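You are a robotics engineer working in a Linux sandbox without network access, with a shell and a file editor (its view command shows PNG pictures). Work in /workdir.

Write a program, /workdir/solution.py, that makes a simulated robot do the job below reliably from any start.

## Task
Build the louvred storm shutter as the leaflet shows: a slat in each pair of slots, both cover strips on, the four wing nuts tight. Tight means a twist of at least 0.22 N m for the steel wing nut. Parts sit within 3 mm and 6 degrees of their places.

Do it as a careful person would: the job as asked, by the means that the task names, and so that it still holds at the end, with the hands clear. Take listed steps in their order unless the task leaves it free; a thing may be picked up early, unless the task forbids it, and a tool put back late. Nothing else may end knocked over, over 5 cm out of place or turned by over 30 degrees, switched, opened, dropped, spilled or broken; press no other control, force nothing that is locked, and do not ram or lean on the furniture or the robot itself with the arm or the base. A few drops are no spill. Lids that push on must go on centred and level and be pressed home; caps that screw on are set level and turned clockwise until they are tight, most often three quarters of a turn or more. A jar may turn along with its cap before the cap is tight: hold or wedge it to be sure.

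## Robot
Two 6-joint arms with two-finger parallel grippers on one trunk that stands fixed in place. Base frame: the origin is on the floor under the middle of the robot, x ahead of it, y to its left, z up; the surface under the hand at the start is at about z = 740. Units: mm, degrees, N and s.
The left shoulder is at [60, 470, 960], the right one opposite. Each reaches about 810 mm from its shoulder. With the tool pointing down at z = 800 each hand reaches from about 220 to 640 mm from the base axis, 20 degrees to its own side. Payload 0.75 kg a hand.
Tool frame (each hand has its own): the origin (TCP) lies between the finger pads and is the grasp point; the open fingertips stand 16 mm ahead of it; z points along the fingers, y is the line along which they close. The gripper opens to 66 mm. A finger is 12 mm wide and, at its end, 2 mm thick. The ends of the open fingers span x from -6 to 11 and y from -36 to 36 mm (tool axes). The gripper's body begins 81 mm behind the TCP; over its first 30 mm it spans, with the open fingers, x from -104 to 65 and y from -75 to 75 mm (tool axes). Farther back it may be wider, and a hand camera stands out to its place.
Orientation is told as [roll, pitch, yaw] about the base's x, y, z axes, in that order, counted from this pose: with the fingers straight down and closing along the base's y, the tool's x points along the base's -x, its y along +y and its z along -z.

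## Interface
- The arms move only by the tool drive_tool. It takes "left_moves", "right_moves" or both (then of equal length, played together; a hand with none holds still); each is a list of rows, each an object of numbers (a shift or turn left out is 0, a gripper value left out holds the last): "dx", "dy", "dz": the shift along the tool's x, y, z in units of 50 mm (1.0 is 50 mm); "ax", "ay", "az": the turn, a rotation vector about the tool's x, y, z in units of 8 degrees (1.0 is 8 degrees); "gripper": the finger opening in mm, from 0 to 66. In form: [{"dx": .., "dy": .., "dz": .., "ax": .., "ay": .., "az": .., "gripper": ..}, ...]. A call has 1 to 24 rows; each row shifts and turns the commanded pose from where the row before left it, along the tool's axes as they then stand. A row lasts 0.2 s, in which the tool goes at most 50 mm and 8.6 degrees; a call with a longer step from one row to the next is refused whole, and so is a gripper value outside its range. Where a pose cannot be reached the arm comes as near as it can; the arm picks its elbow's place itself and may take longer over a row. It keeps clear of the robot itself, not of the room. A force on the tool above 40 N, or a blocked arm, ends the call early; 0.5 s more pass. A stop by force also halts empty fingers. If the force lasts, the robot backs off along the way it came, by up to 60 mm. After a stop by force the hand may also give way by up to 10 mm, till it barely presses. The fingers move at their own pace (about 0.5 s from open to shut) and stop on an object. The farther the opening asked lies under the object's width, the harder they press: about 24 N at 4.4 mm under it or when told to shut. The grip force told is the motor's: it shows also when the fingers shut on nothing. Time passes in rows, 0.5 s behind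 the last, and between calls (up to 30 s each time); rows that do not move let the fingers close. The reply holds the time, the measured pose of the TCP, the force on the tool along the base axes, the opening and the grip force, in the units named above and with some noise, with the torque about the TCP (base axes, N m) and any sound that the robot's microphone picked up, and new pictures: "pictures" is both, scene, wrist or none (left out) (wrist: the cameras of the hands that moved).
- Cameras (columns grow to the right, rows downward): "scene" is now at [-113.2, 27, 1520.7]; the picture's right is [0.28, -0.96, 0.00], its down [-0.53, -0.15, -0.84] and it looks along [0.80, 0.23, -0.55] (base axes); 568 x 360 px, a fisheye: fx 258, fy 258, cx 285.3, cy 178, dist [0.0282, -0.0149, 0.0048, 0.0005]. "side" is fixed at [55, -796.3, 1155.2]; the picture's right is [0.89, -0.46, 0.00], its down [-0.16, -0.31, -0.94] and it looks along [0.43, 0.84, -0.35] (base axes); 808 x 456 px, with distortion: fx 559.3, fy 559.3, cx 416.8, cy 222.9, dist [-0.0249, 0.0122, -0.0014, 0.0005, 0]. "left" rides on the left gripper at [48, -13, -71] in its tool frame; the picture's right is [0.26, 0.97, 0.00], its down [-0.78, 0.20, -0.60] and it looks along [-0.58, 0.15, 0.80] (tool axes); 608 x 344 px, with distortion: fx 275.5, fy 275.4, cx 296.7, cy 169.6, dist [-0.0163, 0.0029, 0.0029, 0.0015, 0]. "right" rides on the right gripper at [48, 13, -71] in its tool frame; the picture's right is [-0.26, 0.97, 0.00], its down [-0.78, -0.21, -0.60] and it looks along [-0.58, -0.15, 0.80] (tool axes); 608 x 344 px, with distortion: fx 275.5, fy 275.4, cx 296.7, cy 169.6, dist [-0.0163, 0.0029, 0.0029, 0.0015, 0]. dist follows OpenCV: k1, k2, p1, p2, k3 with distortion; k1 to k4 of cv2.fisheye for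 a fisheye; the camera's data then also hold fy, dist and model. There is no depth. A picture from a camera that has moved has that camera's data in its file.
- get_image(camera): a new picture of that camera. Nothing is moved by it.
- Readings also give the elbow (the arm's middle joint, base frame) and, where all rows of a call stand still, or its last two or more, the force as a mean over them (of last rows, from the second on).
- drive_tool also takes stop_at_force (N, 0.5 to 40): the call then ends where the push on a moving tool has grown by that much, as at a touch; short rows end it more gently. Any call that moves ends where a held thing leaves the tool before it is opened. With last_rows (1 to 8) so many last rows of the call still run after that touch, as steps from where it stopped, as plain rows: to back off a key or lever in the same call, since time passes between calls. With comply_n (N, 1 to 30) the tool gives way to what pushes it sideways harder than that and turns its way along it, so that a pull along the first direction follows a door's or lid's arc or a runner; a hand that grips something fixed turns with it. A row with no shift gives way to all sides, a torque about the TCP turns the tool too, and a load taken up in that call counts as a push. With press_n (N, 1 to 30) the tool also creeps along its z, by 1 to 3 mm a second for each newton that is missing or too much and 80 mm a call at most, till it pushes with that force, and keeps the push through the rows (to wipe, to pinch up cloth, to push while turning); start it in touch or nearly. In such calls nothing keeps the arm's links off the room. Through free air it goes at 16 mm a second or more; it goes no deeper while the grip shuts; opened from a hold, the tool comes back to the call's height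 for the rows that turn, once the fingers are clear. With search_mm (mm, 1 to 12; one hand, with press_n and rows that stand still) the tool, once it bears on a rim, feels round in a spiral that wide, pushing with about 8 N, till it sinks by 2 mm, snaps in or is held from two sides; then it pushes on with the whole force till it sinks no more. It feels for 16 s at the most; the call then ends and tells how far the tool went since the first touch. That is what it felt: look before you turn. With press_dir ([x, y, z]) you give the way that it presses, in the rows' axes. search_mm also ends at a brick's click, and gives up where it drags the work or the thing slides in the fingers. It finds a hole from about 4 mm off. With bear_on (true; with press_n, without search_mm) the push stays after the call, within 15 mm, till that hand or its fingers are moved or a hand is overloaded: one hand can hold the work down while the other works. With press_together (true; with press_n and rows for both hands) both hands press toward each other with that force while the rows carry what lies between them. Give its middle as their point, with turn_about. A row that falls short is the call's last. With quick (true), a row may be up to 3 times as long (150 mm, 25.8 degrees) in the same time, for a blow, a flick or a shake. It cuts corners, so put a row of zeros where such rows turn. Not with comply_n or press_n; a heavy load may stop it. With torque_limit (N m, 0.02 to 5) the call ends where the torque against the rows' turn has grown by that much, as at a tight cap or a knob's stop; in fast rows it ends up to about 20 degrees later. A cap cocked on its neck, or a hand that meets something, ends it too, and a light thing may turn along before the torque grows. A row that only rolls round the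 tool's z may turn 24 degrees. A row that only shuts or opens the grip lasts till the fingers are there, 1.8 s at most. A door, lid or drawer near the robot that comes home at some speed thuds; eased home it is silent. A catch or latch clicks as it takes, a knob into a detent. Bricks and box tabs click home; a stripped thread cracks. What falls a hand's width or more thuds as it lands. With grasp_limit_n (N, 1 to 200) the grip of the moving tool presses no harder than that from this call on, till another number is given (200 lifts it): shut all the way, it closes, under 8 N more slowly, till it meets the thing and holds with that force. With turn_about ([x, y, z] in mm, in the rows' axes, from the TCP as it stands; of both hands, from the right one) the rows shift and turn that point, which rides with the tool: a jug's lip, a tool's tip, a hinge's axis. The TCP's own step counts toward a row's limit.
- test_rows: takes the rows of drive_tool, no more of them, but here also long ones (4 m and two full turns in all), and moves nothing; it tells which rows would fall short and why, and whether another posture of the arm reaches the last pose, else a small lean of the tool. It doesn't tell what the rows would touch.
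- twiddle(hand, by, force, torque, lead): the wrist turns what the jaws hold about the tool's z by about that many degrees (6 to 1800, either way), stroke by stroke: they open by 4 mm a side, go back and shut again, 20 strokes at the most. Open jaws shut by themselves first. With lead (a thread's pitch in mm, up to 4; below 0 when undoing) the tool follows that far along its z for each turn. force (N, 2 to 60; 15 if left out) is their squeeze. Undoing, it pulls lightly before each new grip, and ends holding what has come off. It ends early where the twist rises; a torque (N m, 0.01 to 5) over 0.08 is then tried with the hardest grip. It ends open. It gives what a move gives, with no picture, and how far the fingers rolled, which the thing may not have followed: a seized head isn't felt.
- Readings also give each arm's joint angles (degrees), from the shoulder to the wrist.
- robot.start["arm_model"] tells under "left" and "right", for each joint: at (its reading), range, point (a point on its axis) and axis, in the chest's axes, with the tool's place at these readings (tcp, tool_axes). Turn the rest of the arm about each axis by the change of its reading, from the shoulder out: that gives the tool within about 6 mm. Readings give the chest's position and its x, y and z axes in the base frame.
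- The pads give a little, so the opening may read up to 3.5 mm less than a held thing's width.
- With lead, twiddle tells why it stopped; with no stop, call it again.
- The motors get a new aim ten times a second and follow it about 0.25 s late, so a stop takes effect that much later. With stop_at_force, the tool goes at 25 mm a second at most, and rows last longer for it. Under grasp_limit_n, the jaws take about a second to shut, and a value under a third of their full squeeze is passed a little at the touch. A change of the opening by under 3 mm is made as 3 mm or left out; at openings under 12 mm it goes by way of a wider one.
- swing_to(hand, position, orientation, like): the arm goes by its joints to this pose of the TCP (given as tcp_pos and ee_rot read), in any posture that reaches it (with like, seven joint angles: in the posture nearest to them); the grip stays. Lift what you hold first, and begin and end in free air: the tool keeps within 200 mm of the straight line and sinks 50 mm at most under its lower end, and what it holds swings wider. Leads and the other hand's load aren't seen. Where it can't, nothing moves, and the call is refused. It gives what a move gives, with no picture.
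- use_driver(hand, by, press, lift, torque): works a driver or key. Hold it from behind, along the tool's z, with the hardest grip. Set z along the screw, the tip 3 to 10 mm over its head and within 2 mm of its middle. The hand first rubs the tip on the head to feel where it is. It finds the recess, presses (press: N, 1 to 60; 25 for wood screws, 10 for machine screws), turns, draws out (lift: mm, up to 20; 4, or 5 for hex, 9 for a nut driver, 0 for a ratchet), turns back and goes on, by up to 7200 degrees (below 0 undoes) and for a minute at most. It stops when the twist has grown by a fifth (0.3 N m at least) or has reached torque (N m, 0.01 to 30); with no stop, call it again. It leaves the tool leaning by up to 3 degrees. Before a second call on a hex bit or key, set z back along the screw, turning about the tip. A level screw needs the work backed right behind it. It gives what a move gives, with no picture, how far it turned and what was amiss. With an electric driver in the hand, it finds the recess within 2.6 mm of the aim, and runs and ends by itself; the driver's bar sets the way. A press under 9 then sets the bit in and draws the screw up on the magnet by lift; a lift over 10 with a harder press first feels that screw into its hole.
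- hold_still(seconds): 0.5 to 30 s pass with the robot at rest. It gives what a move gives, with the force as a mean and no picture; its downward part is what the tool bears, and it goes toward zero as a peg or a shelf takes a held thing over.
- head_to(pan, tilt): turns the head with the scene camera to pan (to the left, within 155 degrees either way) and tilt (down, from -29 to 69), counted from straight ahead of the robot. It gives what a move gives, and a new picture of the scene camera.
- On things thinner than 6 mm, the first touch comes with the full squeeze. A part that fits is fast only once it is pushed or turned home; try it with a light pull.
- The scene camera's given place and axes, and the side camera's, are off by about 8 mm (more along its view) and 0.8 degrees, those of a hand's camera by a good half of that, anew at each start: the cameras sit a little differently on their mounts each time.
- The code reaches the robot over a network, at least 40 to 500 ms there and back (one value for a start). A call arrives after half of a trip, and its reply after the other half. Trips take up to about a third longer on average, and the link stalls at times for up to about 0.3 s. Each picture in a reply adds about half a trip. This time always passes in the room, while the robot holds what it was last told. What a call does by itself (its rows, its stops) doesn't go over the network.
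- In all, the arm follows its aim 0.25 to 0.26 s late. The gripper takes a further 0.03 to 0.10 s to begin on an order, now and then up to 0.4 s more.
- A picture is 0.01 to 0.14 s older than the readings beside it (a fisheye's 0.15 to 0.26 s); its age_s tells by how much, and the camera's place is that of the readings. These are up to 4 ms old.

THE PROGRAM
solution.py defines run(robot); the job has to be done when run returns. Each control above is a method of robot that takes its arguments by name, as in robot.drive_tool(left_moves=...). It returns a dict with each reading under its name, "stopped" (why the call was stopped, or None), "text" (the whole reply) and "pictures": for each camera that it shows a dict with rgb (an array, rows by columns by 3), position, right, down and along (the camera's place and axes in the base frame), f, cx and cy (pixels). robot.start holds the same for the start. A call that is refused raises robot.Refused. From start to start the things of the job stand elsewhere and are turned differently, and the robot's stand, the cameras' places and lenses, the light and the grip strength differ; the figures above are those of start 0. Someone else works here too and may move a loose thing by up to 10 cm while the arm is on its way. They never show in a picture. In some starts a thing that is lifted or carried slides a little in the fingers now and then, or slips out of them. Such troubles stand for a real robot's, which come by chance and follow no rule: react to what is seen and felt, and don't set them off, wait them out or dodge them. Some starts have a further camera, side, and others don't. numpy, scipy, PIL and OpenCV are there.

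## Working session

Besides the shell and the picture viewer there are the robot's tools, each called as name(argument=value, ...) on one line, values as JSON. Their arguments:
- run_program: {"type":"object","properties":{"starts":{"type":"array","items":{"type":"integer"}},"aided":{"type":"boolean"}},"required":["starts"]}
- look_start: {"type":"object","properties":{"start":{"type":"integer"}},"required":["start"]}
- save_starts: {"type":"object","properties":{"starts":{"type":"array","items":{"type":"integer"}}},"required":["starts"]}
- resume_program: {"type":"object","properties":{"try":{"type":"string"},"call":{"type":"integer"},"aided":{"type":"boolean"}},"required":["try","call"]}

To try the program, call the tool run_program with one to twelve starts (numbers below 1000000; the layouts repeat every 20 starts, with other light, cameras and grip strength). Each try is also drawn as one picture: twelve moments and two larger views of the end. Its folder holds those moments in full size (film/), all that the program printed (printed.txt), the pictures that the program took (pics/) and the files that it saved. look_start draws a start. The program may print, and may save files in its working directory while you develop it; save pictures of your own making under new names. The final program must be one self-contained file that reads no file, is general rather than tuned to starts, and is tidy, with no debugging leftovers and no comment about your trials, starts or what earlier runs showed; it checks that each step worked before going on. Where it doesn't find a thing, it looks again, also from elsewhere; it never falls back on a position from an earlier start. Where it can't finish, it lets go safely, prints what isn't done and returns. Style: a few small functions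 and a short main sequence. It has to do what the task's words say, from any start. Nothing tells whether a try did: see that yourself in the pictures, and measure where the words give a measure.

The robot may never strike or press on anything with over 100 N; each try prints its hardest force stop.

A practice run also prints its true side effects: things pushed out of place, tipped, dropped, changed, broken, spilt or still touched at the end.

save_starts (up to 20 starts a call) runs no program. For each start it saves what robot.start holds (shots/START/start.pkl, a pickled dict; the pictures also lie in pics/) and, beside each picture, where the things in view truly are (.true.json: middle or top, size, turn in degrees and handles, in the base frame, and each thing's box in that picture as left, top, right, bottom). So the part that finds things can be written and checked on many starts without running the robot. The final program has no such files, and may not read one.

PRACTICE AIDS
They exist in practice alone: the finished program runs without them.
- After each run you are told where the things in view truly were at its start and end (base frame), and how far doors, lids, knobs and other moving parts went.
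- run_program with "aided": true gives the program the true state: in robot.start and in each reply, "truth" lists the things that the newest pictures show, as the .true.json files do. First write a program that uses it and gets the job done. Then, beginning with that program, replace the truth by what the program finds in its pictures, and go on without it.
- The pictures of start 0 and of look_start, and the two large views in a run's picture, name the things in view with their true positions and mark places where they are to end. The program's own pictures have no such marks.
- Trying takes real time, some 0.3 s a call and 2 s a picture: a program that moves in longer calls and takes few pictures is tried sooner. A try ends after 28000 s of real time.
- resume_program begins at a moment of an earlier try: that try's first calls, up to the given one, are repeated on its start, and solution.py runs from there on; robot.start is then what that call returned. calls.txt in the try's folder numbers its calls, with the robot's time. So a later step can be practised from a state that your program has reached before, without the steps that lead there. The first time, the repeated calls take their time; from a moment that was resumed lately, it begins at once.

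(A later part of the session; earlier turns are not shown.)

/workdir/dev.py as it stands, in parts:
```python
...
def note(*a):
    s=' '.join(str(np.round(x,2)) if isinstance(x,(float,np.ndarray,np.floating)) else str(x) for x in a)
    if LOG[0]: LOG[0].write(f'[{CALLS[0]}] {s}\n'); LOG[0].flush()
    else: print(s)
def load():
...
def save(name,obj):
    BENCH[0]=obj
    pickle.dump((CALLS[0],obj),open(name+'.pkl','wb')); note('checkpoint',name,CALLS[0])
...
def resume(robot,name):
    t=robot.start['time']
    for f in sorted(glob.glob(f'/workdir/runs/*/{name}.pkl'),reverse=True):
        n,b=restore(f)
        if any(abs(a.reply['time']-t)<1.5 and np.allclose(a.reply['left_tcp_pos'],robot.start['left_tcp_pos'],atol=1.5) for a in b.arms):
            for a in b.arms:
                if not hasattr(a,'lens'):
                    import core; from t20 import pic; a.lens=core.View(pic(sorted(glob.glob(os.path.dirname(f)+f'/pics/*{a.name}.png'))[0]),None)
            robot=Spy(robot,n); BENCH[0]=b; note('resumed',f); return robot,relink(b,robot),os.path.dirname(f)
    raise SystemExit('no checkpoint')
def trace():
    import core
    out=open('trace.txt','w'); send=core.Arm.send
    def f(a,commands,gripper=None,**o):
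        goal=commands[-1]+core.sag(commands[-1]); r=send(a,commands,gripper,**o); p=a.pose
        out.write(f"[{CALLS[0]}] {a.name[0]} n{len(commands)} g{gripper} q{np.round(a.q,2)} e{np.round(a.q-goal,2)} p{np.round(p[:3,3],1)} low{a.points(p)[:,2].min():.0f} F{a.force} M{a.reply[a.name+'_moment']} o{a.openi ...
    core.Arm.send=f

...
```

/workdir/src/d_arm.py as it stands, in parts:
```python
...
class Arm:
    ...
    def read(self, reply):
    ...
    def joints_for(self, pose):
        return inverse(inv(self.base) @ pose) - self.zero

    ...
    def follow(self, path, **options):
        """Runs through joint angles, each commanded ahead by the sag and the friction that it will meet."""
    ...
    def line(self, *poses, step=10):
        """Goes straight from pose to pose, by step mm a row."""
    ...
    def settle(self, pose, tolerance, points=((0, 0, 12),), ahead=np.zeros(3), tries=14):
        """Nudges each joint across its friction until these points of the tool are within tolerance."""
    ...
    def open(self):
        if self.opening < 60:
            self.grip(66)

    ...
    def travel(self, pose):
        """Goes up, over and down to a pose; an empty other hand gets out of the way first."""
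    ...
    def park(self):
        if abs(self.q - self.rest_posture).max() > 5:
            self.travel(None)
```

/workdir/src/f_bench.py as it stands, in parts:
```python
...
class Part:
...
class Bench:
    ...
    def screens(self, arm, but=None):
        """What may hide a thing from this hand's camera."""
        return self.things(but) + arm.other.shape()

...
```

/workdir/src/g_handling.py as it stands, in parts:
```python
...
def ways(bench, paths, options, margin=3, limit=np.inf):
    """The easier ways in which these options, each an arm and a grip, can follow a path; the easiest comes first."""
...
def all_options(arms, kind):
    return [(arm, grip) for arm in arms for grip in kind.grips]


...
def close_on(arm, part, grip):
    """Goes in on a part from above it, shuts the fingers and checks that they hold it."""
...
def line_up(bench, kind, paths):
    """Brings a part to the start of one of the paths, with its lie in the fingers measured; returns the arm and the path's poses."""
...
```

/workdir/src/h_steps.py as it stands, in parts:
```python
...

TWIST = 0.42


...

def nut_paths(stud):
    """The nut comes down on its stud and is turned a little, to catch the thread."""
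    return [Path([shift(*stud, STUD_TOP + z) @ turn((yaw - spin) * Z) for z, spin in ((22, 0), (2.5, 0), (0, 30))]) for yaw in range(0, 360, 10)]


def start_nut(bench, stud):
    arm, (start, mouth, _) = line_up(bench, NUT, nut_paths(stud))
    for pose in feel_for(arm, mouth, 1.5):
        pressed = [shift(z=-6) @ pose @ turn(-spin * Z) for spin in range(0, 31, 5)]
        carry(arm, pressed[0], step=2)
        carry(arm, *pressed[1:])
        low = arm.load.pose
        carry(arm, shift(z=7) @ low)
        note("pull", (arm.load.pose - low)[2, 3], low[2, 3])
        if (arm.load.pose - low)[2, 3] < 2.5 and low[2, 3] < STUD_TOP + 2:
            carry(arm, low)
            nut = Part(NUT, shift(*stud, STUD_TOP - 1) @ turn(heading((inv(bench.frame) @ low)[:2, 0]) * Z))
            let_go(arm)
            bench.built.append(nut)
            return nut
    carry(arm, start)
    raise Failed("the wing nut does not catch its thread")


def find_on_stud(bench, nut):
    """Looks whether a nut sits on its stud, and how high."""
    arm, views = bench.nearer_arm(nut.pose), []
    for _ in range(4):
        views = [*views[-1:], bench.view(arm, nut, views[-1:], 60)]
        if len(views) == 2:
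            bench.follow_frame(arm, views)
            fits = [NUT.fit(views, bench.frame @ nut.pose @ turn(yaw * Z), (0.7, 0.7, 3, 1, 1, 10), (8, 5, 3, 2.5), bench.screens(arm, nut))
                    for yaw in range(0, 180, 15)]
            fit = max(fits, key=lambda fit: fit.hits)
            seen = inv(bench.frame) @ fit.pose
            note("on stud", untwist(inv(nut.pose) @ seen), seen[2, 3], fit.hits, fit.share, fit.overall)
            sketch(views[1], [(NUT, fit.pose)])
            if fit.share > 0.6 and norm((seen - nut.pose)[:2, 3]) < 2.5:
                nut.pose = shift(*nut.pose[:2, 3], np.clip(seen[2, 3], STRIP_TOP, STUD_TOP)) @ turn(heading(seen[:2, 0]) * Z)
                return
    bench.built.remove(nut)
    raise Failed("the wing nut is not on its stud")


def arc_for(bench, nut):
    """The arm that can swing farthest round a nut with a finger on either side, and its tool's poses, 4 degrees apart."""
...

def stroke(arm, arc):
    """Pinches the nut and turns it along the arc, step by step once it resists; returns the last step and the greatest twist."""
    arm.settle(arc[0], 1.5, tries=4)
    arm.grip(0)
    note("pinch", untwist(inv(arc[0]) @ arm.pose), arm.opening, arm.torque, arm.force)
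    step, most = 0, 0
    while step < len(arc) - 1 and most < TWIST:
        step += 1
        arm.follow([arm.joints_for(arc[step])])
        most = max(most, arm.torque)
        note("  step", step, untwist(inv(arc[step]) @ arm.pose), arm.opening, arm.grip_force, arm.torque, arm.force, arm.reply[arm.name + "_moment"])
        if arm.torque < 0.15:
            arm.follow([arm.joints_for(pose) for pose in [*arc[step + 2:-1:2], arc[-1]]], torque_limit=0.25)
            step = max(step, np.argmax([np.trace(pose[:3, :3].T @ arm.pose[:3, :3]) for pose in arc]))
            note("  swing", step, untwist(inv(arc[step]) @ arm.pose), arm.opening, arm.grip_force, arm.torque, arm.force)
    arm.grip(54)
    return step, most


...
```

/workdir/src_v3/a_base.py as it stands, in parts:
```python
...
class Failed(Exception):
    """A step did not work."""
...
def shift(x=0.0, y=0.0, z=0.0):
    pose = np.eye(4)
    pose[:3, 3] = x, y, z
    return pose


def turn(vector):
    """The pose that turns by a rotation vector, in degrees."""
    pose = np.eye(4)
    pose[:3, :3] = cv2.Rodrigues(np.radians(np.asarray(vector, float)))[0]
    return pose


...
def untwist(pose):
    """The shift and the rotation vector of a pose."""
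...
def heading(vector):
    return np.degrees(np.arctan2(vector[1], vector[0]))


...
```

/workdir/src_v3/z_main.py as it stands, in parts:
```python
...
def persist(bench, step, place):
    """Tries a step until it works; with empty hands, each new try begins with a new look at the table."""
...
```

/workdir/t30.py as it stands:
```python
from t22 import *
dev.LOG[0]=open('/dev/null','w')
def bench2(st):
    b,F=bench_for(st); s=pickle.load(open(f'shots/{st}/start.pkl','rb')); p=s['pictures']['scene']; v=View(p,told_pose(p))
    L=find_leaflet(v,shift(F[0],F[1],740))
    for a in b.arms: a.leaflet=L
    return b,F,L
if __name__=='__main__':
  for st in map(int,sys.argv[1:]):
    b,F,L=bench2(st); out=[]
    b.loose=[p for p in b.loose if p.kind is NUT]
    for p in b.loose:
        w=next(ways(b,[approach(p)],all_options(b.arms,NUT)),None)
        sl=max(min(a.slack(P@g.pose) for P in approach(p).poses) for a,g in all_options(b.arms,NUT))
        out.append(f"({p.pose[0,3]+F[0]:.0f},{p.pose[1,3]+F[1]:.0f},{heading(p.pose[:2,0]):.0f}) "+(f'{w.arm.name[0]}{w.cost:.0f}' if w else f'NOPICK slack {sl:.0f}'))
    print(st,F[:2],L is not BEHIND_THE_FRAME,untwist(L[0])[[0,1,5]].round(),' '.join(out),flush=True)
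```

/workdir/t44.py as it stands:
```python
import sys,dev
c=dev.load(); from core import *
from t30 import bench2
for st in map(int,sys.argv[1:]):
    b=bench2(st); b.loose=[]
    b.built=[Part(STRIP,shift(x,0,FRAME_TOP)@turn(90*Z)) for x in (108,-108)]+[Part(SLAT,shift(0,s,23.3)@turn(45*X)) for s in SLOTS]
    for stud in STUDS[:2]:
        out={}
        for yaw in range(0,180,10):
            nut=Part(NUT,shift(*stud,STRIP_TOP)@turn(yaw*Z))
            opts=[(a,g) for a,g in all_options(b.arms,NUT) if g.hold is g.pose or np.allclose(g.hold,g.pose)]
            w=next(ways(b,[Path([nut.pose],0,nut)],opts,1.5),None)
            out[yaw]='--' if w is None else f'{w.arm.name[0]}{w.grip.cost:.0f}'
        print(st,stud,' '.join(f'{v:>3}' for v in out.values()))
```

```bash
cd /workdir; export OMP_NUM_THREADS=1 OPENBLAS_NUM_THREADS=1; sed -i 's/b=bench2(st); b.loose/b=bench2(st)[0]; b.loose/; s/^c=dev.load(); from core import \*//; s/^from t30 import bench2/from t30 import */' t44.py; time python t44.py 2 19 0 6 11
```

```text
2 (108, 120)  l4  --  -- l18 l18 l18 l18 l18 l18 l18  --  l4  l4  l3  l3  l3  l3  l4
2 (108, -120)  r2  r2  r2  r2  r2  r2  r2  r2  r3 r16 r16 r17 r17 r16 r16  r4  r2  r2
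19 (108, 120)  l2  l2  l2  l4 l16 l16 l17 l17 l16 l16  l3  l2  l2  l2  l2  l2  l2  l2
19 (108, -120)  r4  r4  r3  r3  r3  r3  r4  r4  -- r18 r18 r18 r18 r18 r18 r18  --  --
0 (108, 120)  l0  l0  l0  l0  l0  l0  l0  l0  l0  l0  l0  l0  l0  l0  l0  l0  l0  l0
0 (108, -120)  r4  r3  r3  r3  r3  r3  r3  r3  r4  -- r18  l4  l4  l4  l4  l4  l4  l4
6 (108, 120)  l4  r4  r4  r4  r4  r4  r4  r4 l18  --  l4  l3  l3  l3  l3  l3  l3  l3
6 (108, -120)  r0  r0  r0  r0  r0  r0  r0  r0  r0  r0  r0  r0  r0  r0  r0  r0  r0  r0
11 (108, 120)  l2  l3 l16 l16  r4  r4 l17 l16 l16  l4  l3  l2  l2  l2  l2  l2  l2  l2
11 (108, -120)  r1  r1  r1  r1  r1  r1  r1  r1  r1  r1  r2 r16 r16 r16  r2  r1  r1  r1
real	0m4.092s
user	0m4.007s
sys	0m0.074s
```

```bash
cd /workdir; export OMP_NUM_THREADS=1 OPENBLAS_NUM_THREADS=1; python - <<'E'
import re
s=open('src/h_steps.py').read()
a=s.index('def nut_paths'); b=s.index('def start_nut')
s=s[:a]+'''def nut_paths(stud):
    """The nut comes down on its stud and is turned a little, to catch the thread. It will be tight whole turns later,
    so the hand should have room to turn it on from there."""
    return [Path([shift(*stud, z) @ turn((yaw - spin) * Z) for z, spin in ((STUD_TOP + 22, 0), (STUD_TOP + 2.5, 0), (STUD_TOP, 30), (STRIP_TOP + 1, end))], (60 - end) / 6)
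            for yaw in range(0, 360, 10) for end in (60, 45, 30)]


'''+s[b:]
s=s.replace("arm, (start, mouth, _) = line_up(bench, NUT, nut_paths(stud))","arm, (start, mouth, *_) = line_up(bench, NUT, nut_paths(stud))")
s=s.replace("[2, 3] < 2.5 and low[2, 3] < STUD_TOP + 2:","[2, 3] < 2 and low[2, 3] < STUD_TOP + 2:")
s=s.replace('''            fits = [NUT.fit(views, bench.frame @ nut.pose @ turn(yaw * Z), (0.7, 0.7, 3, 1, 1, 10), (8, 5, 3, 2.5), bench.screens(arm, nut))
                    for yaw in range(0, 180, 15)]
''','''            guesses = [shift(*nut.pose[:2, 3], z) @ turn(yaw * Z) for z in (STRIP_TOP + 1, STUD_TOP - 2) for yaw in range(0, 180, 15)]
            fits = [NUT.fit(views, bench.frame @ guess, (0.7, 0.7, 3, 1, 1, 10), (8, 5, 3, 2.5), bench.screens(arm, nut)) for guess in guesses]
''')
s=s.replace('''"on stud", untwist(inv(nut.pose) @ seen), seen[2, 3],''','''"on stud", untwist(inv(nut.pose) @ seen), seen[2, 3], heading(seen[:2, 0]) % 180,''')
open('src/h_steps.py','w').write(s)
E
cat > solution.py <<'E'
import sys,pickle,traceback; sys.path.insert(0,'/workdir')
import dev; from dev import note,sketch
c=dev.load(); from core import *
def spin(bench,nut,turns):
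    arm, arc = arc_for(bench, nut)
    note("arc", arm.name, len(arc), arc[0][:3, 2])
    arm.grip(54)
    arm.travel(shift(z=30) @ arc[0])
    arm.settle(shift(z=30) @ arc[0], 2)
    arm.line(arc[0], step=5)
    for i in range(int(turns*90/(len(arc)-1))+1):
        arm.settle(arc[0], 1.5, tries=4)
        o=arm.grip(0)
        arm.follow([arm.joints_for(pose) for pose in [*arc[2:-1:2], arc[-1]]], torque_limit=0.25)
        step=np.argmax([np.trace(pose[:3, :3].T @ arm.pose[:3, :3]) for pose in arc])
        note("  swing", i, step, untwist(inv(arc[step]) @ arm.pose), o, arm.opening, arm.grip_force, arm.torque, arm.force)
        arm.grip(54)
        arm.follow([arm.joints_for(pose) for pose in [*arc[step:0:-2], arc[0]]])
    arm.line(shift(z=30) @ arc[0])
def wing_arc(bench, nut):
    for spin in (48, 36, 24,12):
        poses = [nut.pose @ turn(-angle * Z) for angle in range(0, spin + 1, 3)]
        for way in ways(bench, [Path([nut.pose @ shift(z=26), *poses], 0, nut)], all_options(bench.arms, NUT), 1.5):
            return way.arm, way.grip, [bench.frame @ pose for pose in poses]
def twist_wing(bench,nut,limit):
    arm,grip,poses=wing_arc(bench,nut)
    note('wing',arm.name,len(poses),untwist(grip.pose@inv(FINGERTIP)),grip.width,grip.cost)
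    arm.travel(shift(z=30)@poses[0]@grip.pose)
    p=Part(NUT,poses[0]); close_on(arm,p,grip); arm.load=None
    for i,pose in enumerate(poses):
        arm.follow([arm.joints_for(pose@grip.pose)])
        lever=(arm.pose-pose)[:3,3]@arm.base[:3,:3]/1000
        T=arm.torque+np.cross(lever,arm.force)[2]
        note('  tw',3*i,untwist(inv(pose@grip.pose)@arm.pose),arm.opening,arm.grip_force,arm.torque,T,arm.force)
        if T>limit: break
    arm.grip(arm.opening+12); note('  open',untwist(inv(pose@grip.pose)@arm.pose)); arm.line(shift(z=30)@arm.pose)
def run(robot):
    name='prepare'
    try:
        robot,b,d=dev.resume(robot,'strip1'); dev.trace()
        nut=start_nut(b,STUDS[0]); find_on_stud(b,nut); dev.save('caught',b)
        spin(b,nut,6.3); find_on_stud(b,nut); dev.save('spun',b)
        for lim in (0.42,0.42,0.7):
            twist_wing(b,nut,lim); find_on_stud(b,nut)
        for a in b.arms: a.park()
        print('done')
    except Exception: note(traceback.format_exc()); print('EXCEPTION',name)
E
python -c "
import dev; c=dev.load()"
```

```text
(no output)
```

resume_program(try="022_start2", call=281)

```text
start 2: the program ran to its end; ended at 1020 s after 419 calls; force stops 0; side effects: none; picture: runs/029_start2/film.png
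truly, at the start (base frame, mm): white louvre slat middle [509.0, 407.0, 772.0], turned -101.0 degrees; white louvre slat middle [504.0, 380.0, 772.0], turned -101.0 degrees; white louvre slat middle [498.0, 354.0, 772.0], turned -101.0 degrees; white louvre slat middle [493.0, 327.0, 772.0], turned -101.0 degrees; white louvre slat middle [488.0, 301.0, 772.0], turned -101.0 degrees; white louvre slat middle [482.0, 274.0, 772.0], turned -101.0 degrees; white louvre slat middle [477.0, 248.0, 772.0], turned -101.0 degrees; white louvre slat middle [471.0, 222.0, 772.0], turned -101.0 degrees; yellow cover strip middle [535.0, -300.0, 746.0], turned 0.0 degrees; yellow cover strip middle [514.0, -362.0, 746.0], turned 2.0 degrees; steel wing nut middle [621.0, -447.0, 750.0], turned 29.0 degrees; steel wing nut middle [483.0, -260.0, 750.0], turned -178.0 degrees; steel wing nut middle [508.0, -580.0, 750.0], turned 113.0 degrees; steel wing nut middle [553.0, -462.0, 750.0], turned -67.0 degrees; wooden slat holder middle [490.0, 314.0, 751.0], turned -101.0 degrees; teal shutter frame middle [540.0, -50.0, 772.0], turned -90.0 degrees
truly, at the end (base frame, mm): white louvre slat middle [509.0, 407.0, 772.0], turned -101.0 degrees; white louvre slat middle [504.0, 380.0, 772.0], turned -101.0 degrees; white louvre slat middle [498.0, 354.0, 772.0], turned -101.0 degrees; white louvre slat middle [493.0, 327.0, 772.0], turned -101.0 degrees; white louvre slat middle [488.0, 301.0, 772.0], turned -101.0 degrees; white louvre slat middle [482.0, 274.0, 772.0], turned -101.0 degrees; white louvre slat middle [477.0, 248.0, 772.0], turned -101.0 degrees; white louvre slat middle [471.0, 222.0, 772.0], turned -101.0 degrees; yellow cover strip middle [649.0, -51.0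, 790.0], turned 90.0 degrees; yellow cover strip middle [434.0, -51.0, 790.0], turned -90.0 degrees; steel wing nut middle [621.0, -447.0, 750.0], turned 29.0 degrees; steel wing nut middle [483.0, -260.0, 750.0], turned -178.0 degrees; steel wing nut middle [649.0, 69.0, 806.0], turned -69.0 degrees; steel wing nut middle [553.0, -462.0, 750.0], turned -67.0 degrees
done
```

```bash
cd /workdir; grep -v "frame \|hold \|carry\|mouth" runs/029_start2/log.txt | awk '!/swing/ || $3>27' | cut -c1-150
```

```text
[281] resumed /workdir/runs/022_start2/strip1.pkl
[285] last look wing nut [ 0.52 -0.14  0.   -0.   -0.   -0.04] 69 0.91 0.96 grip [-17.   0.   3.   0.  -0. 180.] 0.38
[289] down [ 2.02  0.33 -4.42 -0.1   0.44 -0.18] [-0.3  0.9  1.4]
[296] grip wing nut right [ 1.05  1.12  0.11 -0.18  0.23  0.02] 2.5 32.9 [-0.1  0.   0.9]
[316] laid [-0.39 -0.73 -0.17 -0.29  0.19  0.08] [-0.2 -0.5  4.7]
[322] last look wing nut [-0.23  0.09  0.   -0.   -0.   -0.28] 70 0.76 0.86 grip [-14.43   0.     5.69   0.   -35.    -0.  ] 3.58
[327] down [-1.45  0.46 -1.55  0.17 -0.15 -0.41] [ 0.2 -0.3  1. ]
[332] grip wing nut left [-0.02 -0.75 -0.02  0.35  0.13 -0.74] 2.5 32.7 [ 1.9 -1.2 -0.6]
[363] pull -0.05 63.16
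[375] on stud [  0.09   0.22   0.22   0.79  -0.14 178.42] 62.72 138.75 163 0.93 0.95
[375] checkpoint caught 375
[375] arc left 16 [ 0.72 -0.05 -0.69]
[531]   swing 28 15 [-16.21  -3.36  -2.3   -0.96  -1.96   0.5 ] 33.5 2.5 33.0 0.02 [ 4.7 -6.8  0.2]
[536]   swing 29 15 [-2.91 -0.91 -1.04 -0.71 -0.19 -0.23] 14.0 13.5 28.3 0.06 [-2.1  0.9  0.9]
[541]   swing 30 15 [-12.65  -2.08  -2.59  -1.25  -1.34   0.28] 8.0 2.5 32.8 0.02 [ 7.  -7.   0.5]
[546]   swing 31 15 [ 0.63 -0.18 -0.96 -0.66  0.21 -0.1 ] 15.2 15.2 32.5 0.08 [-3.2  2.1  1.1]
[551]   swing 32 15 [-0.11 -0.91  0.03 -0.31  0.09  0.05] 34.8 34.2 33.1 0.06 [-2.8  1.2  1. ]
[556]   swing 33 15 [-0.37 -0.38 -0.5  -0.6   0.2  -0.45] 15.2 15.0 32.9 0.06 [-4.5  2.1  1.6]
[561]   swing 34 15 [-0.07 -0.16 -0.52 -0.58  0.21 -0.02] 15.2 15.0 33.3 0.07 [-2.9  1.6  0.8]
[566]   swing 35 15 [-0.33 -0.68  0.21 -0.82  0.03  0.04] 34.8 34.5 31.0 0.07 [-0.5 -0.2 -0.1]
[570]   swing 36 15 [ 0.13 -0.15 -0.96 -0.87  0.32 -0.53] 15.0 15.0 33.2 0.06 [-4.9  1.6  1.8]
[575]   swing 37 15 [-0.05 -0.32 -0.94 -0.79  0.22 -0.24] 15.0 14.5 33.1 0.02 [-3.1  0.1  0.6]
[587] on stud [  0.45  -0.13  -7.18   0.27  -0.03 -46.29] 55.54 92.46 155 0.86 0.92
[587] checkpoint spun 587
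[587] wing left 5 [  13.26   -1.09    7.    -62.16  -17.82 -136.4 ] 3.5 17.28
[595] down [-1.94  2.   -1.73 -0.93 -0.03 -0.4 ] [-0.3  0.3  1. ]
[602] grip wing nut left [ 0.31  1.63 -0.37 -0.26 -0.08 -0.33] 2.5 32.7 [-8.1  6.1  6.4]
[603]   tw 0 [-0.04 -7.65  1.18  0.7   0.3   0.32] 2.5 33.6 -0.06 0.09 [-12.6   5.3   6.5]
[604]   tw 3 [ 0.05 -7.61  1.01  0.77  0.16  0.46] 2.5 33.1 -0.03 0.09 [-9.7  4.5  5.7]
[605]   tw 6 [ 0.09 -7.5   1.11  0.79  0.34  0.53] 2.5 32.6 -0.05 0.11 [-12.1   5.3   6.4]
[606]   tw 9 [-0.06 -7.6   1.12  0.89  0.51  0.14] 2.5 33.1 -0.05 0.12 [-13.3   7.8   7.1]
[607]   tw 12 [ 0.13 -7.4   1.07  1.02  0.59  0.43] 2.5 32.8 -0.05 0.13 [-12.7   8.2   6.2]
[608]   open [ 0.19 -8.05  0.79  1.32  0.57  0.43]
[619] on stud [ 0.06  0.2  -0.17 -0.01 -0.03 19.4 ] 55.37 111.86 156 0.83 0.88
[619] wing left 9 [  13.91   -0.68    6.32  -53.54  -15.35 -139.47] 3.5 16.7
[627] down [ 2.47  0.    0.03 -0.36  0.41  0.24] [-3.   2.2  2.3]
[634] grip wing nut left [ 0.52 -0.72 -0.02 -0.02  0.19  0.17] 2.5 32.7 [-4.3  0.2  1.3]
[635]   tw 0 [ 1.29 -7.6   0.07  0.42  0.39  0.55] 2.5 32.4 -0.06 -0.03 [-9.9  5.7  9.6]
[636]   tw 3 [ 1.1  -7.75 -0.15  0.38  0.26  0.26] 2.5 32.9 0.04 0.09 [-9.6  4.9  4.3]
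[637]   tw 6 [ 1.05 -7.87 -0.09  0.28  0.63  0.44] 2.5 33.3 0.02 0.1 [-13.1   6.5   6.5]
[638]   tw 9 [ 1.02 -7.67 -0.02  0.58  0.67  0.54] 2.5 33.0 0.0 0.08 [-13.6   8.1   6.4]
[639]   tw 12 [ 1.12 -7.54  0.13  0.68  0.83  0.43] 2.5 32.8 -0.01 0.09 [-13.1   8.    6.3]
[640]   tw 15 [ 1.22 -7.69  0.3   0.55  0.7   0.55] 2.5 32.6 0.0 0.13 [-15.    8.8   6.5]
[641]   tw 18 [ 0.8  -7.62  0.29  0.46  0.67  0.38] 2.5 33.1 -0.03 0.11 [-14.2   8.4   6.8]
[642]   tw 21 [ 0.98 -7.34  0.04  0.92  0.8   0.37] 2.5 32.7 -0.07 0.11 [-16.4   9.5   7.8]
[643]   tw 24 [ 1.1  -7.49  0.36  0.89  0.78  0.29] 2.5 33.1 -0.03 0.15 [-14.7   8.8   6.5]
[644]   open [ 0.49 -4.79  2.07  0.8   0.17  0.23]
[656] on stud [-0.03  0.12  0.58 -0.24 -0.27  5.72] 55.95 117.58 169 0.92 0.95
[656] wing left 13 [  13.91   -0.68    6.32  -53.54  -15.35 -139.47] 3.5 16.7
[664] down [-1.38  0.72 -0.78 -0.32 -0.26  0.18] [-0.8  1.1  2.1]
[671] grip wing nut left [-1.26  0.72 -0.28  0.01 -0.28  0.11] 2.5 32.8 [-6.9  4.8  7. ]
[672]   tw 0 [-0.43 -7.86 -0.93  0.66 -0.09  0.26] 2.5 33.4 0.04 0.05 [-8.6  4.4  9.1]
[673]   tw 3 [-0.44 -7.73 -0.74  0.55 -0.01  0.41] 2.5 33.3 0.02 0.03 [-11.8   7.2   7.8]
[674]   tw 6 [-0.65 -7.84 -0.81  0.51  0.17  0.42] 2.5 32.8 0.0 0.04 [-10.1   4.8   5.6]
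[675]   tw 9 [-0.65 -7.8  -0.68  0.49  0.34  0.36] 2.5 33.1 -0.01 0.04 [-11.    5.7   5.9]
[676]   tw 12 [-0.64 -7.98 -0.67  0.31  0.21  0.38] 2.5 33.2 0.02 0.07 [-10.4   6.2   5.8]
[677]   tw 15 [-0.92 -7.64 -0.49  0.54  0.56  0.27] 2.5 32.5 0.04 0.14 [-13.9   7.    6.2]
[678]   tw 18 [-0.49 -7.55 -0.39  0.65  0.41  0.31] 2.5 33.2 0.0 0.12 [-15.5   8.7   8.1]
[679]   tw 21 [-0.49 -7.68 -0.31  0.79  0.26  0.28] 2.5 32.8 -0.03 0.11 [-15.7   8.6   8.3]
[680]   tw 24 [-0.73 -7.44 -0.49  0.79  0.53  0.41] 2.5 32.3 -0.01 0.14 [-15.4   8.5   8. ]
[681]   tw 27 [-0.6  -7.24 -0.26  1.07  0.58  0.33] 2.5 32.7 -0.08 0.09 [-16.4  10.1   9.6]
[682]   tw 30 [-0.9  -7.47 -0.38  1.06  0.45  0.41] 2.5 33.3 -0.04 0.15 [-16.    9.1   7.7]
[683]   tw 33 [-0.52 -7.26 -0.37  0.71  0.25  0.33] 2.5 32.8 -0.08 0.13 [-16.8  10.2   8.3]
[684]   tw 36 [-0.56 -7.24 -0.1   1.2   0.3   0.29] 2.5 33.3 -0.08 0.15 [-17.    9.8   8.4]
[685]   open [ 1.19 -3.32  2.    0.54 -0.07  0.15]
[698] on stud [ 0.08  0.24 -0.61  0.11 -0.2  -6.12] 55.33 111.46 157 0.87 0.93
```

```bash
cd /workdir; python - <<'E'
s=open('solution.py').read()
s=s.replace("all_options(bench.arms, NUT), 1.5):","[o for o in all_options(bench.arms, NUT) if np.allclose(o[1].hold,o[1].pose)], 1.5):")
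a=s.index("        robot,b,d="); b=s.index("        for a in b.arms: a.park()")
s=s[:a]+'''        robot,b,d=dev.resume(robot,'spun'); dev.trace(); nut=b.built[-1]
        spin(b,nut,1.0); find_on_stud(b,nut); dev.save('spun2',b)
        for lim in (0.42,0.42,0.7):
            twist_wing(b,nut,lim); find_on_stud(b,nut)
'''+s[b:]
s=s.replace("(48, 36, 24,12)","(48, 36, 24,12,6)")
open('solution.py','w').write(s)
E
```

```text
(no output)
```

resume_program(try="029_start2", call=587)

```text
start 2: the program crashed; ended at 882 s after 0 calls; force stops 0; side effects: none; picture: runs/030_start2/film.png
truly, at the start (base frame, mm): white louvre slat middle [509.0, 407.0, 772.0], turned -101.0 degrees; white louvre slat middle [504.0, 380.0, 772.0], turned -101.0 degrees; white louvre slat middle [498.0, 354.0, 772.0], turned -101.0 degrees; white louvre slat middle [493.0, 327.0, 772.0], turned -101.0 degrees; white louvre slat middle [488.0, 301.0, 772.0], turned -101.0 degrees; white louvre slat middle [482.0, 274.0, 772.0], turned -101.0 degrees; white louvre slat middle [477.0, 248.0, 772.0], turned -101.0 degrees; white louvre slat middle [471.0, 222.0, 772.0], turned -101.0 degrees; yellow cover strip middle [535.0, -300.0, 746.0], turned 0.0 degrees; yellow cover strip middle [514.0, -362.0, 746.0], turned 2.0 degrees; steel wing nut middle [621.0, -447.0, 750.0], turned 29.0 degrees; steel wing nut middle [483.0, -260.0, 750.0], turned -178.0 degrees; steel wing nut middle [508.0, -580.0, 750.0], turned 113.0 degrees; steel wing nut middle [553.0, -462.0, 750.0], turned -67.0 degrees; wooden slat holder middle [490.0, 314.0, 751.0], turned -101.0 degrees; teal shutter frame middle [540.0, -50.0, 772.0], turned -90.0 degrees
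truly, at the end (base frame, mm): white louvre slat middle [509.0, 407.0, 772.0], turned -101.0 degrees; white louvre slat middle [504.0, 380.0, 772.0], turned -101.0 degrees; white louvre slat middle [498.0, 354.0, 772.0], turned -101.0 degrees; white louvre slat middle [493.0, 327.0, 772.0], turned -101.0 degrees; white louvre slat middle [488.0, 301.0, 772.0], turned -101.0 degrees; white louvre slat middle [482.0, 274.0, 772.0], turned -101.0 degrees; white louvre slat middle [477.0, 248.0, 772.0], turned -101.0 degrees; white louvre slat middle [471.0, 222.0, 772.0], turned -101.0 degrees; yellow cover strip middle [648.0, -50.0, 790.0], turned 90.0 degrees; yellow cover strip middle [433.0, -50.0, 790.0], turned -90.0 degrees; steel wing nut middle [621.0, -447.0, 750.0], turned 29.0 degrees; steel wing nut middle [483.0, -260.0, 750.0], turned -178.0 degrees; steel wing nut middle [648.0, 71.0, 808.0], turned -40.0 degrees; steel wing nut middle [553.0, -462.0, 750.0], turned -67.0 degrees; teal shutter frame middle [540.0, -49.0, 772.0], turned -90.0 degrees; leaflet middle [872.0, 4.0, 873.0], turned -95.0 degrees
no checkpoint
```

```bash
cd /workdir; grep -v "frame \|hold \|carry\|mouth" runs/030_start2/log.txt | cut -c1-150
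```

```text
grep: runs/030_start2/log.txt: No such file or directory
```

```bash
cd /workdir; wc -l runs/029_start2/calls.txt; sed -n '1,2p;586,589p' runs/029_start2/calls.txt | cut -c1-150; python - <<'E'
import dev,pickle; c=dev.load()
n,b=pickle.load(open('runs/029_start2/spun.pkl','rb'))
for a in b.arms: print(n,a.reply['time'],a.reply['left_tcp_pos'])
E
cat runs/030_start2/calls.txt | tail -2 | cut -c1-150
```

```text
700 runs/029_start2/calls.txt
1 3.2 s drive_tool
2 6.2 s drive_tool
586 881.1 s hold_still
587 881.2 s get_image
588 886.9 s drive_tool
589 888.1 s drive_tool
587 881.1 [640.3, 132.1, 878.5]
587 881.1 [640.3, 132.1, 878.5]
586 882.2 s hold_still
587 882.2 s get_image
```

```bash
cd /workdir; sed -i "s/abs(a.reply\['time'\]-t)<1.5 and/abs(a.reply['time']-t)<4 and/; s/atol=1.5) for a in b.arms/atol=5) for a in b.arms/" dev.py; sed -i "s/spin(b,nut,1.0); find_on_stud/find_on_stud(b,nut); spin(b,nut,(nut.pose[2,3]-STRIP_TOP)\/1.25+1.5); find_on_stud/" solution.py; grep -n "spin(b" solution.py
```

```text
4:def spin(bench,nut,turns):
41:        find_on_stud(b,nut); spin(b,nut,(nut.pose[2,3]-STRIP_TOP)/1.25+1.5); find_on_stud(b,nut); dev.save('spun2',b)
```

resume_program(try="029_start2", call=587)

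```text
start 2: the program crashed; ended at 882 s after 0 calls; force stops 0; side effects: none; picture: runs/031_start2/film.png
truly, at the start (base frame, mm): white louvre slat middle [509.0, 407.0, 772.0], turned -101.0 degrees; white louvre slat middle [504.0, 380.0, 772.0], turned -101.0 degrees; white louvre slat middle [498.0, 354.0, 772.0], turned -101.0 degrees; white louvre slat middle [493.0, 327.0, 772.0], turned -101.0 degrees; white louvre slat middle [488.0, 301.0, 772.0], turned -101.0 degrees; white louvre slat middle [482.0, 274.0, 772.0], turned -101.0 degrees; white louvre slat middle [477.0, 248.0, 772.0], turned -101.0 degrees; white louvre slat middle [471.0, 222.0, 772.0], turned -101.0 degrees; yellow cover strip middle [535.0, -300.0, 746.0], turned 0.0 degrees; yellow cover strip middle [514.0, -362.0, 746.0], turned 2.0 degrees; steel wing nut middle [621.0, -447.0, 750.0], turned 29.0 degrees; steel wing nut middle [483.0, -260.0, 750.0], turned -178.0 degrees; steel wing nut middle [508.0, -580.0, 750.0], turned 113.0 degrees; steel wing nut middle [553.0, -462.0, 750.0], turned -67.0 degrees; wooden slat holder middle [490.0, 314.0, 751.0], turned -101.0 degrees; teal shutter frame middle [540.0, -50.0, 772.0], turned -90.0 degrees
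truly, at the end (base frame, mm): white louvre slat middle [509.0, 407.0, 772.0], turned -101.0 degrees; white louvre slat middle [504.0, 380.0, 772.0], turned -101.0 degrees; white louvre slat middle [498.0, 354.0, 772.0], turned -101.0 degrees; white louvre slat middle [493.0, 327.0, 772.0], turned -101.0 degrees; white louvre slat middle [488.0, 301.0, 772.0], turned -101.0 degrees; white louvre slat middle [482.0, 274.0, 772.0], turned -101.0 degrees; white louvre slat middle [477.0, 248.0, 772.0], turned -101.0 degrees; white louvre slat middle [471.0, 222.0, 772.0], turned -101.0 degrees; yellow cover strip middle [648.0, -50.0, 790.0], turned 90.0 degrees; yellow cover strip middle [433.0, -50.0, 790.0], turned -90.0 degrees; steel wing nut middle [621.0, -447.0, 750.0], turned 29.0 degrees; steel wing nut middle [483.0, -260.0, 750.0], turned -178.0 degrees; steel wing nut middle [648.0, 71.0, 808.0], turned -40.0 degrees; steel wing nut middle [553.0, -462.0, 750.0], turned -67.0 degrees; teal shutter frame middle [540.0, -49.0, 772.0], turned -90.0 degrees; leaflet middle [872.0, 4.0, 873.0], turned -95.0 degrees
no checkpoint
```

```bash
cd /workdir; grep -v "frame \|hold \|carry\|mouth" runs/031_start2/log.txt | cut -c1-150
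```

```text
grep: runs/031_start2/log.txt: No such file or directory
```

```bash
cd /workdir; sed -i "s/raise SystemExit('no checkpoint')/raise SystemExit(f\"no checkpoint {t} {robot.start['left_tcp_pos']} {robot.start['right_tcp_pos']}\")/" dev.py; grep -n "atol\|no checkpoint" dev.py | cut -c1-200; ls runs/029_start2/*.pkl | grep -v sk; grep "^\[58[0-9]\]" runs/029_start2/trace.txt | cut -c1-200; diff <(cut -d' ' -f4- runs/029_start2/calls.txt | head -587) <(cut -d' ' -f4- runs/031_start2/calls.txt) | head; paste <(cut -d' ' -f2 runs/029_start2/calls.txt | head -587) <(cut -d' ' -f2 runs/031_start2/calls.txt) | awk 'NR%30==0'
```

```text
57:        if any(abs(a.reply['time']-t)<4 and np.allclose(a.reply['left_tcp_pos'],robot.start['left_tcp_pos'],atol=5) for a in b.arms):
62:    raise SystemExit(f"no checkpoint {t} {robot.start['left_tcp_pos']} {robot.start['right_tcp_pos']}")
runs/029_start2/caught.pkl
runs/029_start2/spun.pkl
[580] l n1 gNone q[-42.18 64.55 33.77 38.35 49.76 -57.71] e[ 0.04 1.43 0.07 0.85 0.62 -0.89] p[106.5 123.7 112.2] low94 F[-0.9 0.4 -1.4] M[0.01, 0.02, 0.04] o65.5
[581] l n2 gNone q[-42.89 57.51 33.54 36.39 49.75 -58.86] e[-0.07 1.48 -0.88 0.52 1.08 -0.31] p[104.8 107.6 197.8] low177 F[-0.6 0.5 -1.6] M[-0.01, -0.05, 0.0] o65.5
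[582] l n10 gNone q[ -36.08 53.68 46.29 -5.07 38.15 -100.91] e[-0.43 1.12 -0.6 1.35 0.39 -0.62] p[ 86.3 100.1 150.4] low116 F[ 4.9 -3.8 0. ] M[0.06, -0.01, -0.02] o65.5
[585] l n10 gNone q[ -20.3 55.63 46.72 -44.9 54.99 -132.66] e[-0.25 -1.41 1.48 0.43 -1.01 0.45] p[103.1 186.1 143.2] low121 F[-2.3 0.9 0.5] M[0.04, -0.05, -0.02] o65.5
[588] l n21 gNone q[-26.98 47.12 55.22 -39.1 34.78 28.66] e[ 0.03 0.8 -0.03 1.21 -0.11 -1.9 ] p[109.6 145.8 198.1] low172 F[ 3.1 -1. -1.3] M[-0.05, 0.01, 0.06] o65.5
[589] l n3 gNone q[-28.2 53.41 56.5 -38.98 31.56 51.7 ] e[ 0. -1.21 0.11 1.28 -0.09 -2.05] p[101.1 140.5 117.3] low100 F[-0.5 0.5 1.1] M[-0.05, 0.03, -0.01] o65.5
38.4	38.4
88.2	88.2
123.4	123.4
161.5	161.5
193.5	193.5
229.8	229.8
278.3	278.3
323.2	323.2
367.3	367.3
422.4	422.4
472.2	472.2
512.7	512.7
563.0	563.0
612.8	612.8
661.3	661.3
710.0	710.0
758.5	758.5
804.7	804.7
856.0	856.0
```

resume_program(try="029_start2", call=587)

```text
start 2: the program crashed; ended at 882 s after 0 calls; force stops 0; side effects: none; picture: runs/032_start2/film.png
truly, at the start (base frame, mm): white louvre slat middle [509.0, 407.0, 772.0], turned -101.0 degrees; white louvre slat middle [504.0, 380.0, 772.0], turned -101.0 degrees; white louvre slat middle [498.0, 354.0, 772.0], turned -101.0 degrees; white louvre slat middle [493.0, 327.0, 772.0], turned -101.0 degrees; white louvre slat middle [488.0, 301.0, 772.0], turned -101.0 degrees; white louvre slat middle [482.0, 274.0, 772.0], turned -101.0 degrees; white louvre slat middle [477.0, 248.0, 772.0], turned -101.0 degrees; white louvre slat middle [471.0, 222.0, 772.0], turned -101.0 degrees; yellow cover strip middle [535.0, -300.0, 746.0], turned 0.0 degrees; yellow cover strip middle [514.0, -362.0, 746.0],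 turned 2.0 degrees; steel wing nut middle [621.0, -447.0, 750.0], turned 29.0 degrees; steel wing nut middle [483.0, -260.0, 750.0], turned -178.0 degrees; steel wing nut middle [508.0, -580.0, 750.0], turned 113.0 degrees; steel wing nut middle [553.0, -462.0, 750.0], turned -67.0 degrees; wooden slat holder middle [490.0, 314.0, 751.0], turned -101.0 degrees; teal shutter frame middle [540.0, -50.0, 772.0], turned -90.0 degrees
truly, at the end (base frame, mm): white louvre slat middle [509.0, 407.0, 772.0], turned -101.0 degrees; white louvre slat middle [504.0, 380.0, 772.0], turned -101.0 degrees; white louvre slat middle [498.0, 354.0, 772.0], turned -101.0 degrees; white louvre slat middle [493.0, 327.0, 772.0], turned -101.0 degrees; white louvre slat middle [488.0, 301.0, 772.0], turned -101.0 degrees; white louvre slat middle [482.0, 274.0, 772.0], turned -101.0 degrees; white louvre slat middle [477.0, 248.0, 772.0], turned -101.0 degrees; white louvre slat middle [471.0, 222.0, 772.0], turned -101.0 degrees; yellow cover strip middle [648.0, -50.0, 790.0], turned 90.0 degrees; yellow cover strip middle [433.0, -50.0, 790.0], turned -90.0 degrees; steel wing nut middle [621.0, -447.0, 750.0], turned 29.0 degrees; steel wing nut middle [483.0, -260.0, 750.0], turned -178.0 degrees; steel wing nut middle [648.0, 71.0, 808.0], turned -40.0 degrees; steel wing nut middle [553.0, -462.0, 750.0], turned -67.0 degrees; teal shutter frame middle [540.0, -49.0, 772.0], turned -90.0 degrees; leaflet middle [872.0, 4.0, 873.0], turned -95.0 degrees
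no checkpoint 882.2 [641.4, 126.4, 896.3] [284.3, -552.9, 1110.0]
```

```bash
cd /workdir; export OMP_NUM_THREADS=1 OPENBLAS_NUM_THREADS=1; python - <<'E'
s=open('src/h_steps.py').read()
a=s.index('def stroke(')
s=s[:a]+'''def spin_down(bench, nut):
    """Pinches a nut and turns it, stroke by stroke, until it resists or should be down."""
    arm, arc = arc_for(bench, nut)
    note("arc", arm.name, len(arc), arc[0][:3, 2])
    arm.grip(54)
    arm.travel(shift(z=30) @ arc[0])
    arm.settle(shift(z=30) @ arc[0], 2)
    arm.line(arc[0], step=5)
    postures, turns = [arm.joints_for(pose) for pose in arc], (nut.pose[2, 3] - STRIP_TOP) / PITCH + 1
    for _ in range(int(turns * 90 / (len(arc) - 1)) + 1):
        arm.settle(arc[0], 1.5, tries=4)
        o = arm.grip(0)
        arm.follow([*postures[2:-1:2], postures[-1]], torque_limit=0.2)
        resists, step = "torque" in (arm.reply["stopped"] or ""), norm(postures - arm.q, axis=1).argmin()
        note("  swing", step, untwist(inv(arc[step]) @ arm.pose), o, arm.opening, arm.grip_force, arm.torque, arm.force)
        arm.grip(54)
        if resists:
            break
        arm.follow([*postures[step:0:-2], postures[0]])
    arm.line(shift(z=30) @ arm.pose)


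def wing_way(bench, nut):
    """The way in which a hand can grip a nut squarely by its wings and turn it on, if there is one."""
    square = [(arm, grip) for arm, grip in all_options(bench.arms, NUT) if np.allclose(grip.hold, grip.pose)]
    paths = [Path([nut.pose @ shift(z=26), *(nut.pose @ turn(-angle * Z) for angle in range(3, end + 1, 3))], (60 - end) / 4, nut)
             for end in (60, 48, 36, 27, 18)]
    return next(ways(bench, paths, square, 1.5), None)


def twist_home(bench, nut):
    """Turns a nut on by its wings, in small steps; tells whether it has come to resist with the twist that is wanted."""
    way = wing_way(bench, nut)
    if way is None:
        return False
    arm, twists = way.arm, [0]
    above, *arc = (bench.frame @ pose @ way.grip.pose for pose in way.path.poses)
    note("wing", arm.name, len(arc), untwist(way.grip.pose @ inv(FINGERTIP)), way.grip.width, way.cost)
    arm.travel(above)
    close_on(arm, Part(NUT, bench.frame @ nut.pose), way.grip)
    arm.load = None
    for pose in arc:
        arm.follow([arm.joints_for(pose)])
        lever = (arm.pose - bench.frame @ nut.pose)[:3, 3] @ arm.base[:3, :3] / 1000
        twists.append(arm.torque + np.cross(lever, arm.force)[2])
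        note("  tw", untwist(inv(pose) @ arm.pose), arm.opening, arm.grip_force, arm.torque, twists[-1], arm.force)
        if min(twists[-2:]) > TWIST:
            break
    arm.grip(arm.opening + 12)
    arm.line(shift(z=30) @ arm.pose)
    return min(twists[-2:]) > TWIST


def fit_nut(bench, stud):
    nut = next((part for part in bench.built if norm(part.pose[:2, 3] - stud) < 1), None) or start_nut(bench, stud)
    find_on_stud(bench, nut)
    for _ in range(6):
        spin_down(bench, nut)
        find_on_stud(bench, nut)
        if nut.pose[2, 3] < STRIP_TOP + 2.5 and twist_home(bench, nut):
            return
    raise Failed("the wing nut does not get tight")
'''
s=s.replace("TWIST = 0.42\n","TWIST, PITCH = 0.4, 1.25\n")
open('src/h_steps.py','w').write(s)
E
cat > solution.py <<'E'
import sys,pickle,traceback; sys.path.insert(0,'/workdir')
import dev; from dev import note,sketch
c=dev.load(); from core import *
def run(robot):
    name='prepare'
    try:
        robot,b,d=dev.resume(robot,'caught'); dev.trace()
        for name,f,p in [(f'nut{i}',fit_nut,STUDS[i]) for i in (0,2)]:
            persist(b,f,p); nut=b.built[-1]; find_on_stud(b,nut)
            for lim in (0.4,1.5):
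                note('AGAIN',lim); c.TWIST=lim; twist_home(b,nut); find_on_stud(b,nut)
            c.TWIST=0.4
        arm,arc=arc_for(b,nut); arm.grip(54); arm.travel(shift(z=30)@arc[0]); arm.line(arc[0],step=5); arm.grip(0)
        for pose in arc[1:45]:
            arm.follow([arm.joints_for(pose)]); note('  over',arm.opening,arm.grip_force,arm.torque)
            if arm.torque>1.6: break
        arm.grip(54); arm.line(shift(z=30)@arm.pose); find_on_stud(b,nut)
        for a in b.arms: a.park()
        print('done')
    except Exception: note(traceback.format_exc()); print('EXCEPTION',name)
E
python -c "
import dev; c=dev.load()"
```

```text
(no output)
```

resume_program(try="029_start2", call=375)

```text
start 2: the program ran to its end; ended at 1509 s after 634 calls; force stops 0; side effects: none; picture: runs/033_start2/film.png
truly, at the start (base frame, mm): white louvre slat middle [509.0, 407.0, 772.0], turned -101.0 degrees; white louvre slat middle [504.0, 380.0, 772.0], turned -101.0 degrees; white louvre slat middle [498.0, 354.0, 772.0], turned -101.0 degrees; white louvre slat middle [493.0, 327.0, 772.0], turned -101.0 degrees; white louvre slat middle [488.0, 301.0, 772.0], turned -101.0 degrees; white louvre slat middle [482.0, 274.0, 772.0], turned -101.0 degrees; white louvre slat middle [477.0, 248.0, 772.0], turned -101.0 degrees; white louvre slat middle [471.0, 222.0, 772.0], turned -101.0 degrees; yellow cover strip middle [535.0, -300.0, 746.0], turned 0.0 degrees; yellow cover strip middle [514.0, -362.0, 746.0], turned 2.0 degrees; steel wing nut middle [621.0, -447.0, 750.0], turned 29.0 degrees; steel wing nut middle [483.0, -260.0, 750.0], turned -178.0 degrees; steel wing nut middle [508.0, -580.0, 750.0], turned 113.0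 degrees; steel wing nut middle [553.0, -462.0, 750.0], turned -67.0 degrees; wooden slat holder middle [490.0, 314.0, 751.0], turned -101.0 degrees; teal shutter frame middle [540.0, -50.0, 772.0], turned -90.0 degrees
truly, at the end (base frame, mm): white louvre slat middle [509.0, 407.0, 772.0], turned -101.0 degrees; white louvre slat middle [504.0, 380.0, 772.0], turned -101.0 degrees; white louvre slat middle [498.0, 354.0, 772.0], turned -101.0 degrees; white louvre slat middle [493.0, 327.0, 772.0], turned -101.0 degrees; white louvre slat middle [488.0, 301.0, 772.0], turned -101.0 degrees; white louvre slat middle [482.0, 274.0, 772.0], turned -101.0 degrees; white louvre slat middle [477.0, 248.0, 772.0], turned -101.0 degrees; white louvre slat middle [471.0, 222.0, 772.0], turned -101.0 degrees; yellow cover strip middle [648.0, -51.0, 790.0], turned 90.0 degrees; yellow cover strip middle [432.0, -50.0, 790.0], turned -90.0 degrees; steel wing nut middle [621.0, -447.0, 750.0], turned 29.0 degrees; steel wing nut middle [483.0, -260.0, 750.0], turned -178.0 degrees; steel wing nut middle [648.0, 70.0, 806.0], turned 140.0 degrees; steel wing nut middle [432.0, 71.0, 806.0], turned 21.0 degrees
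done
```

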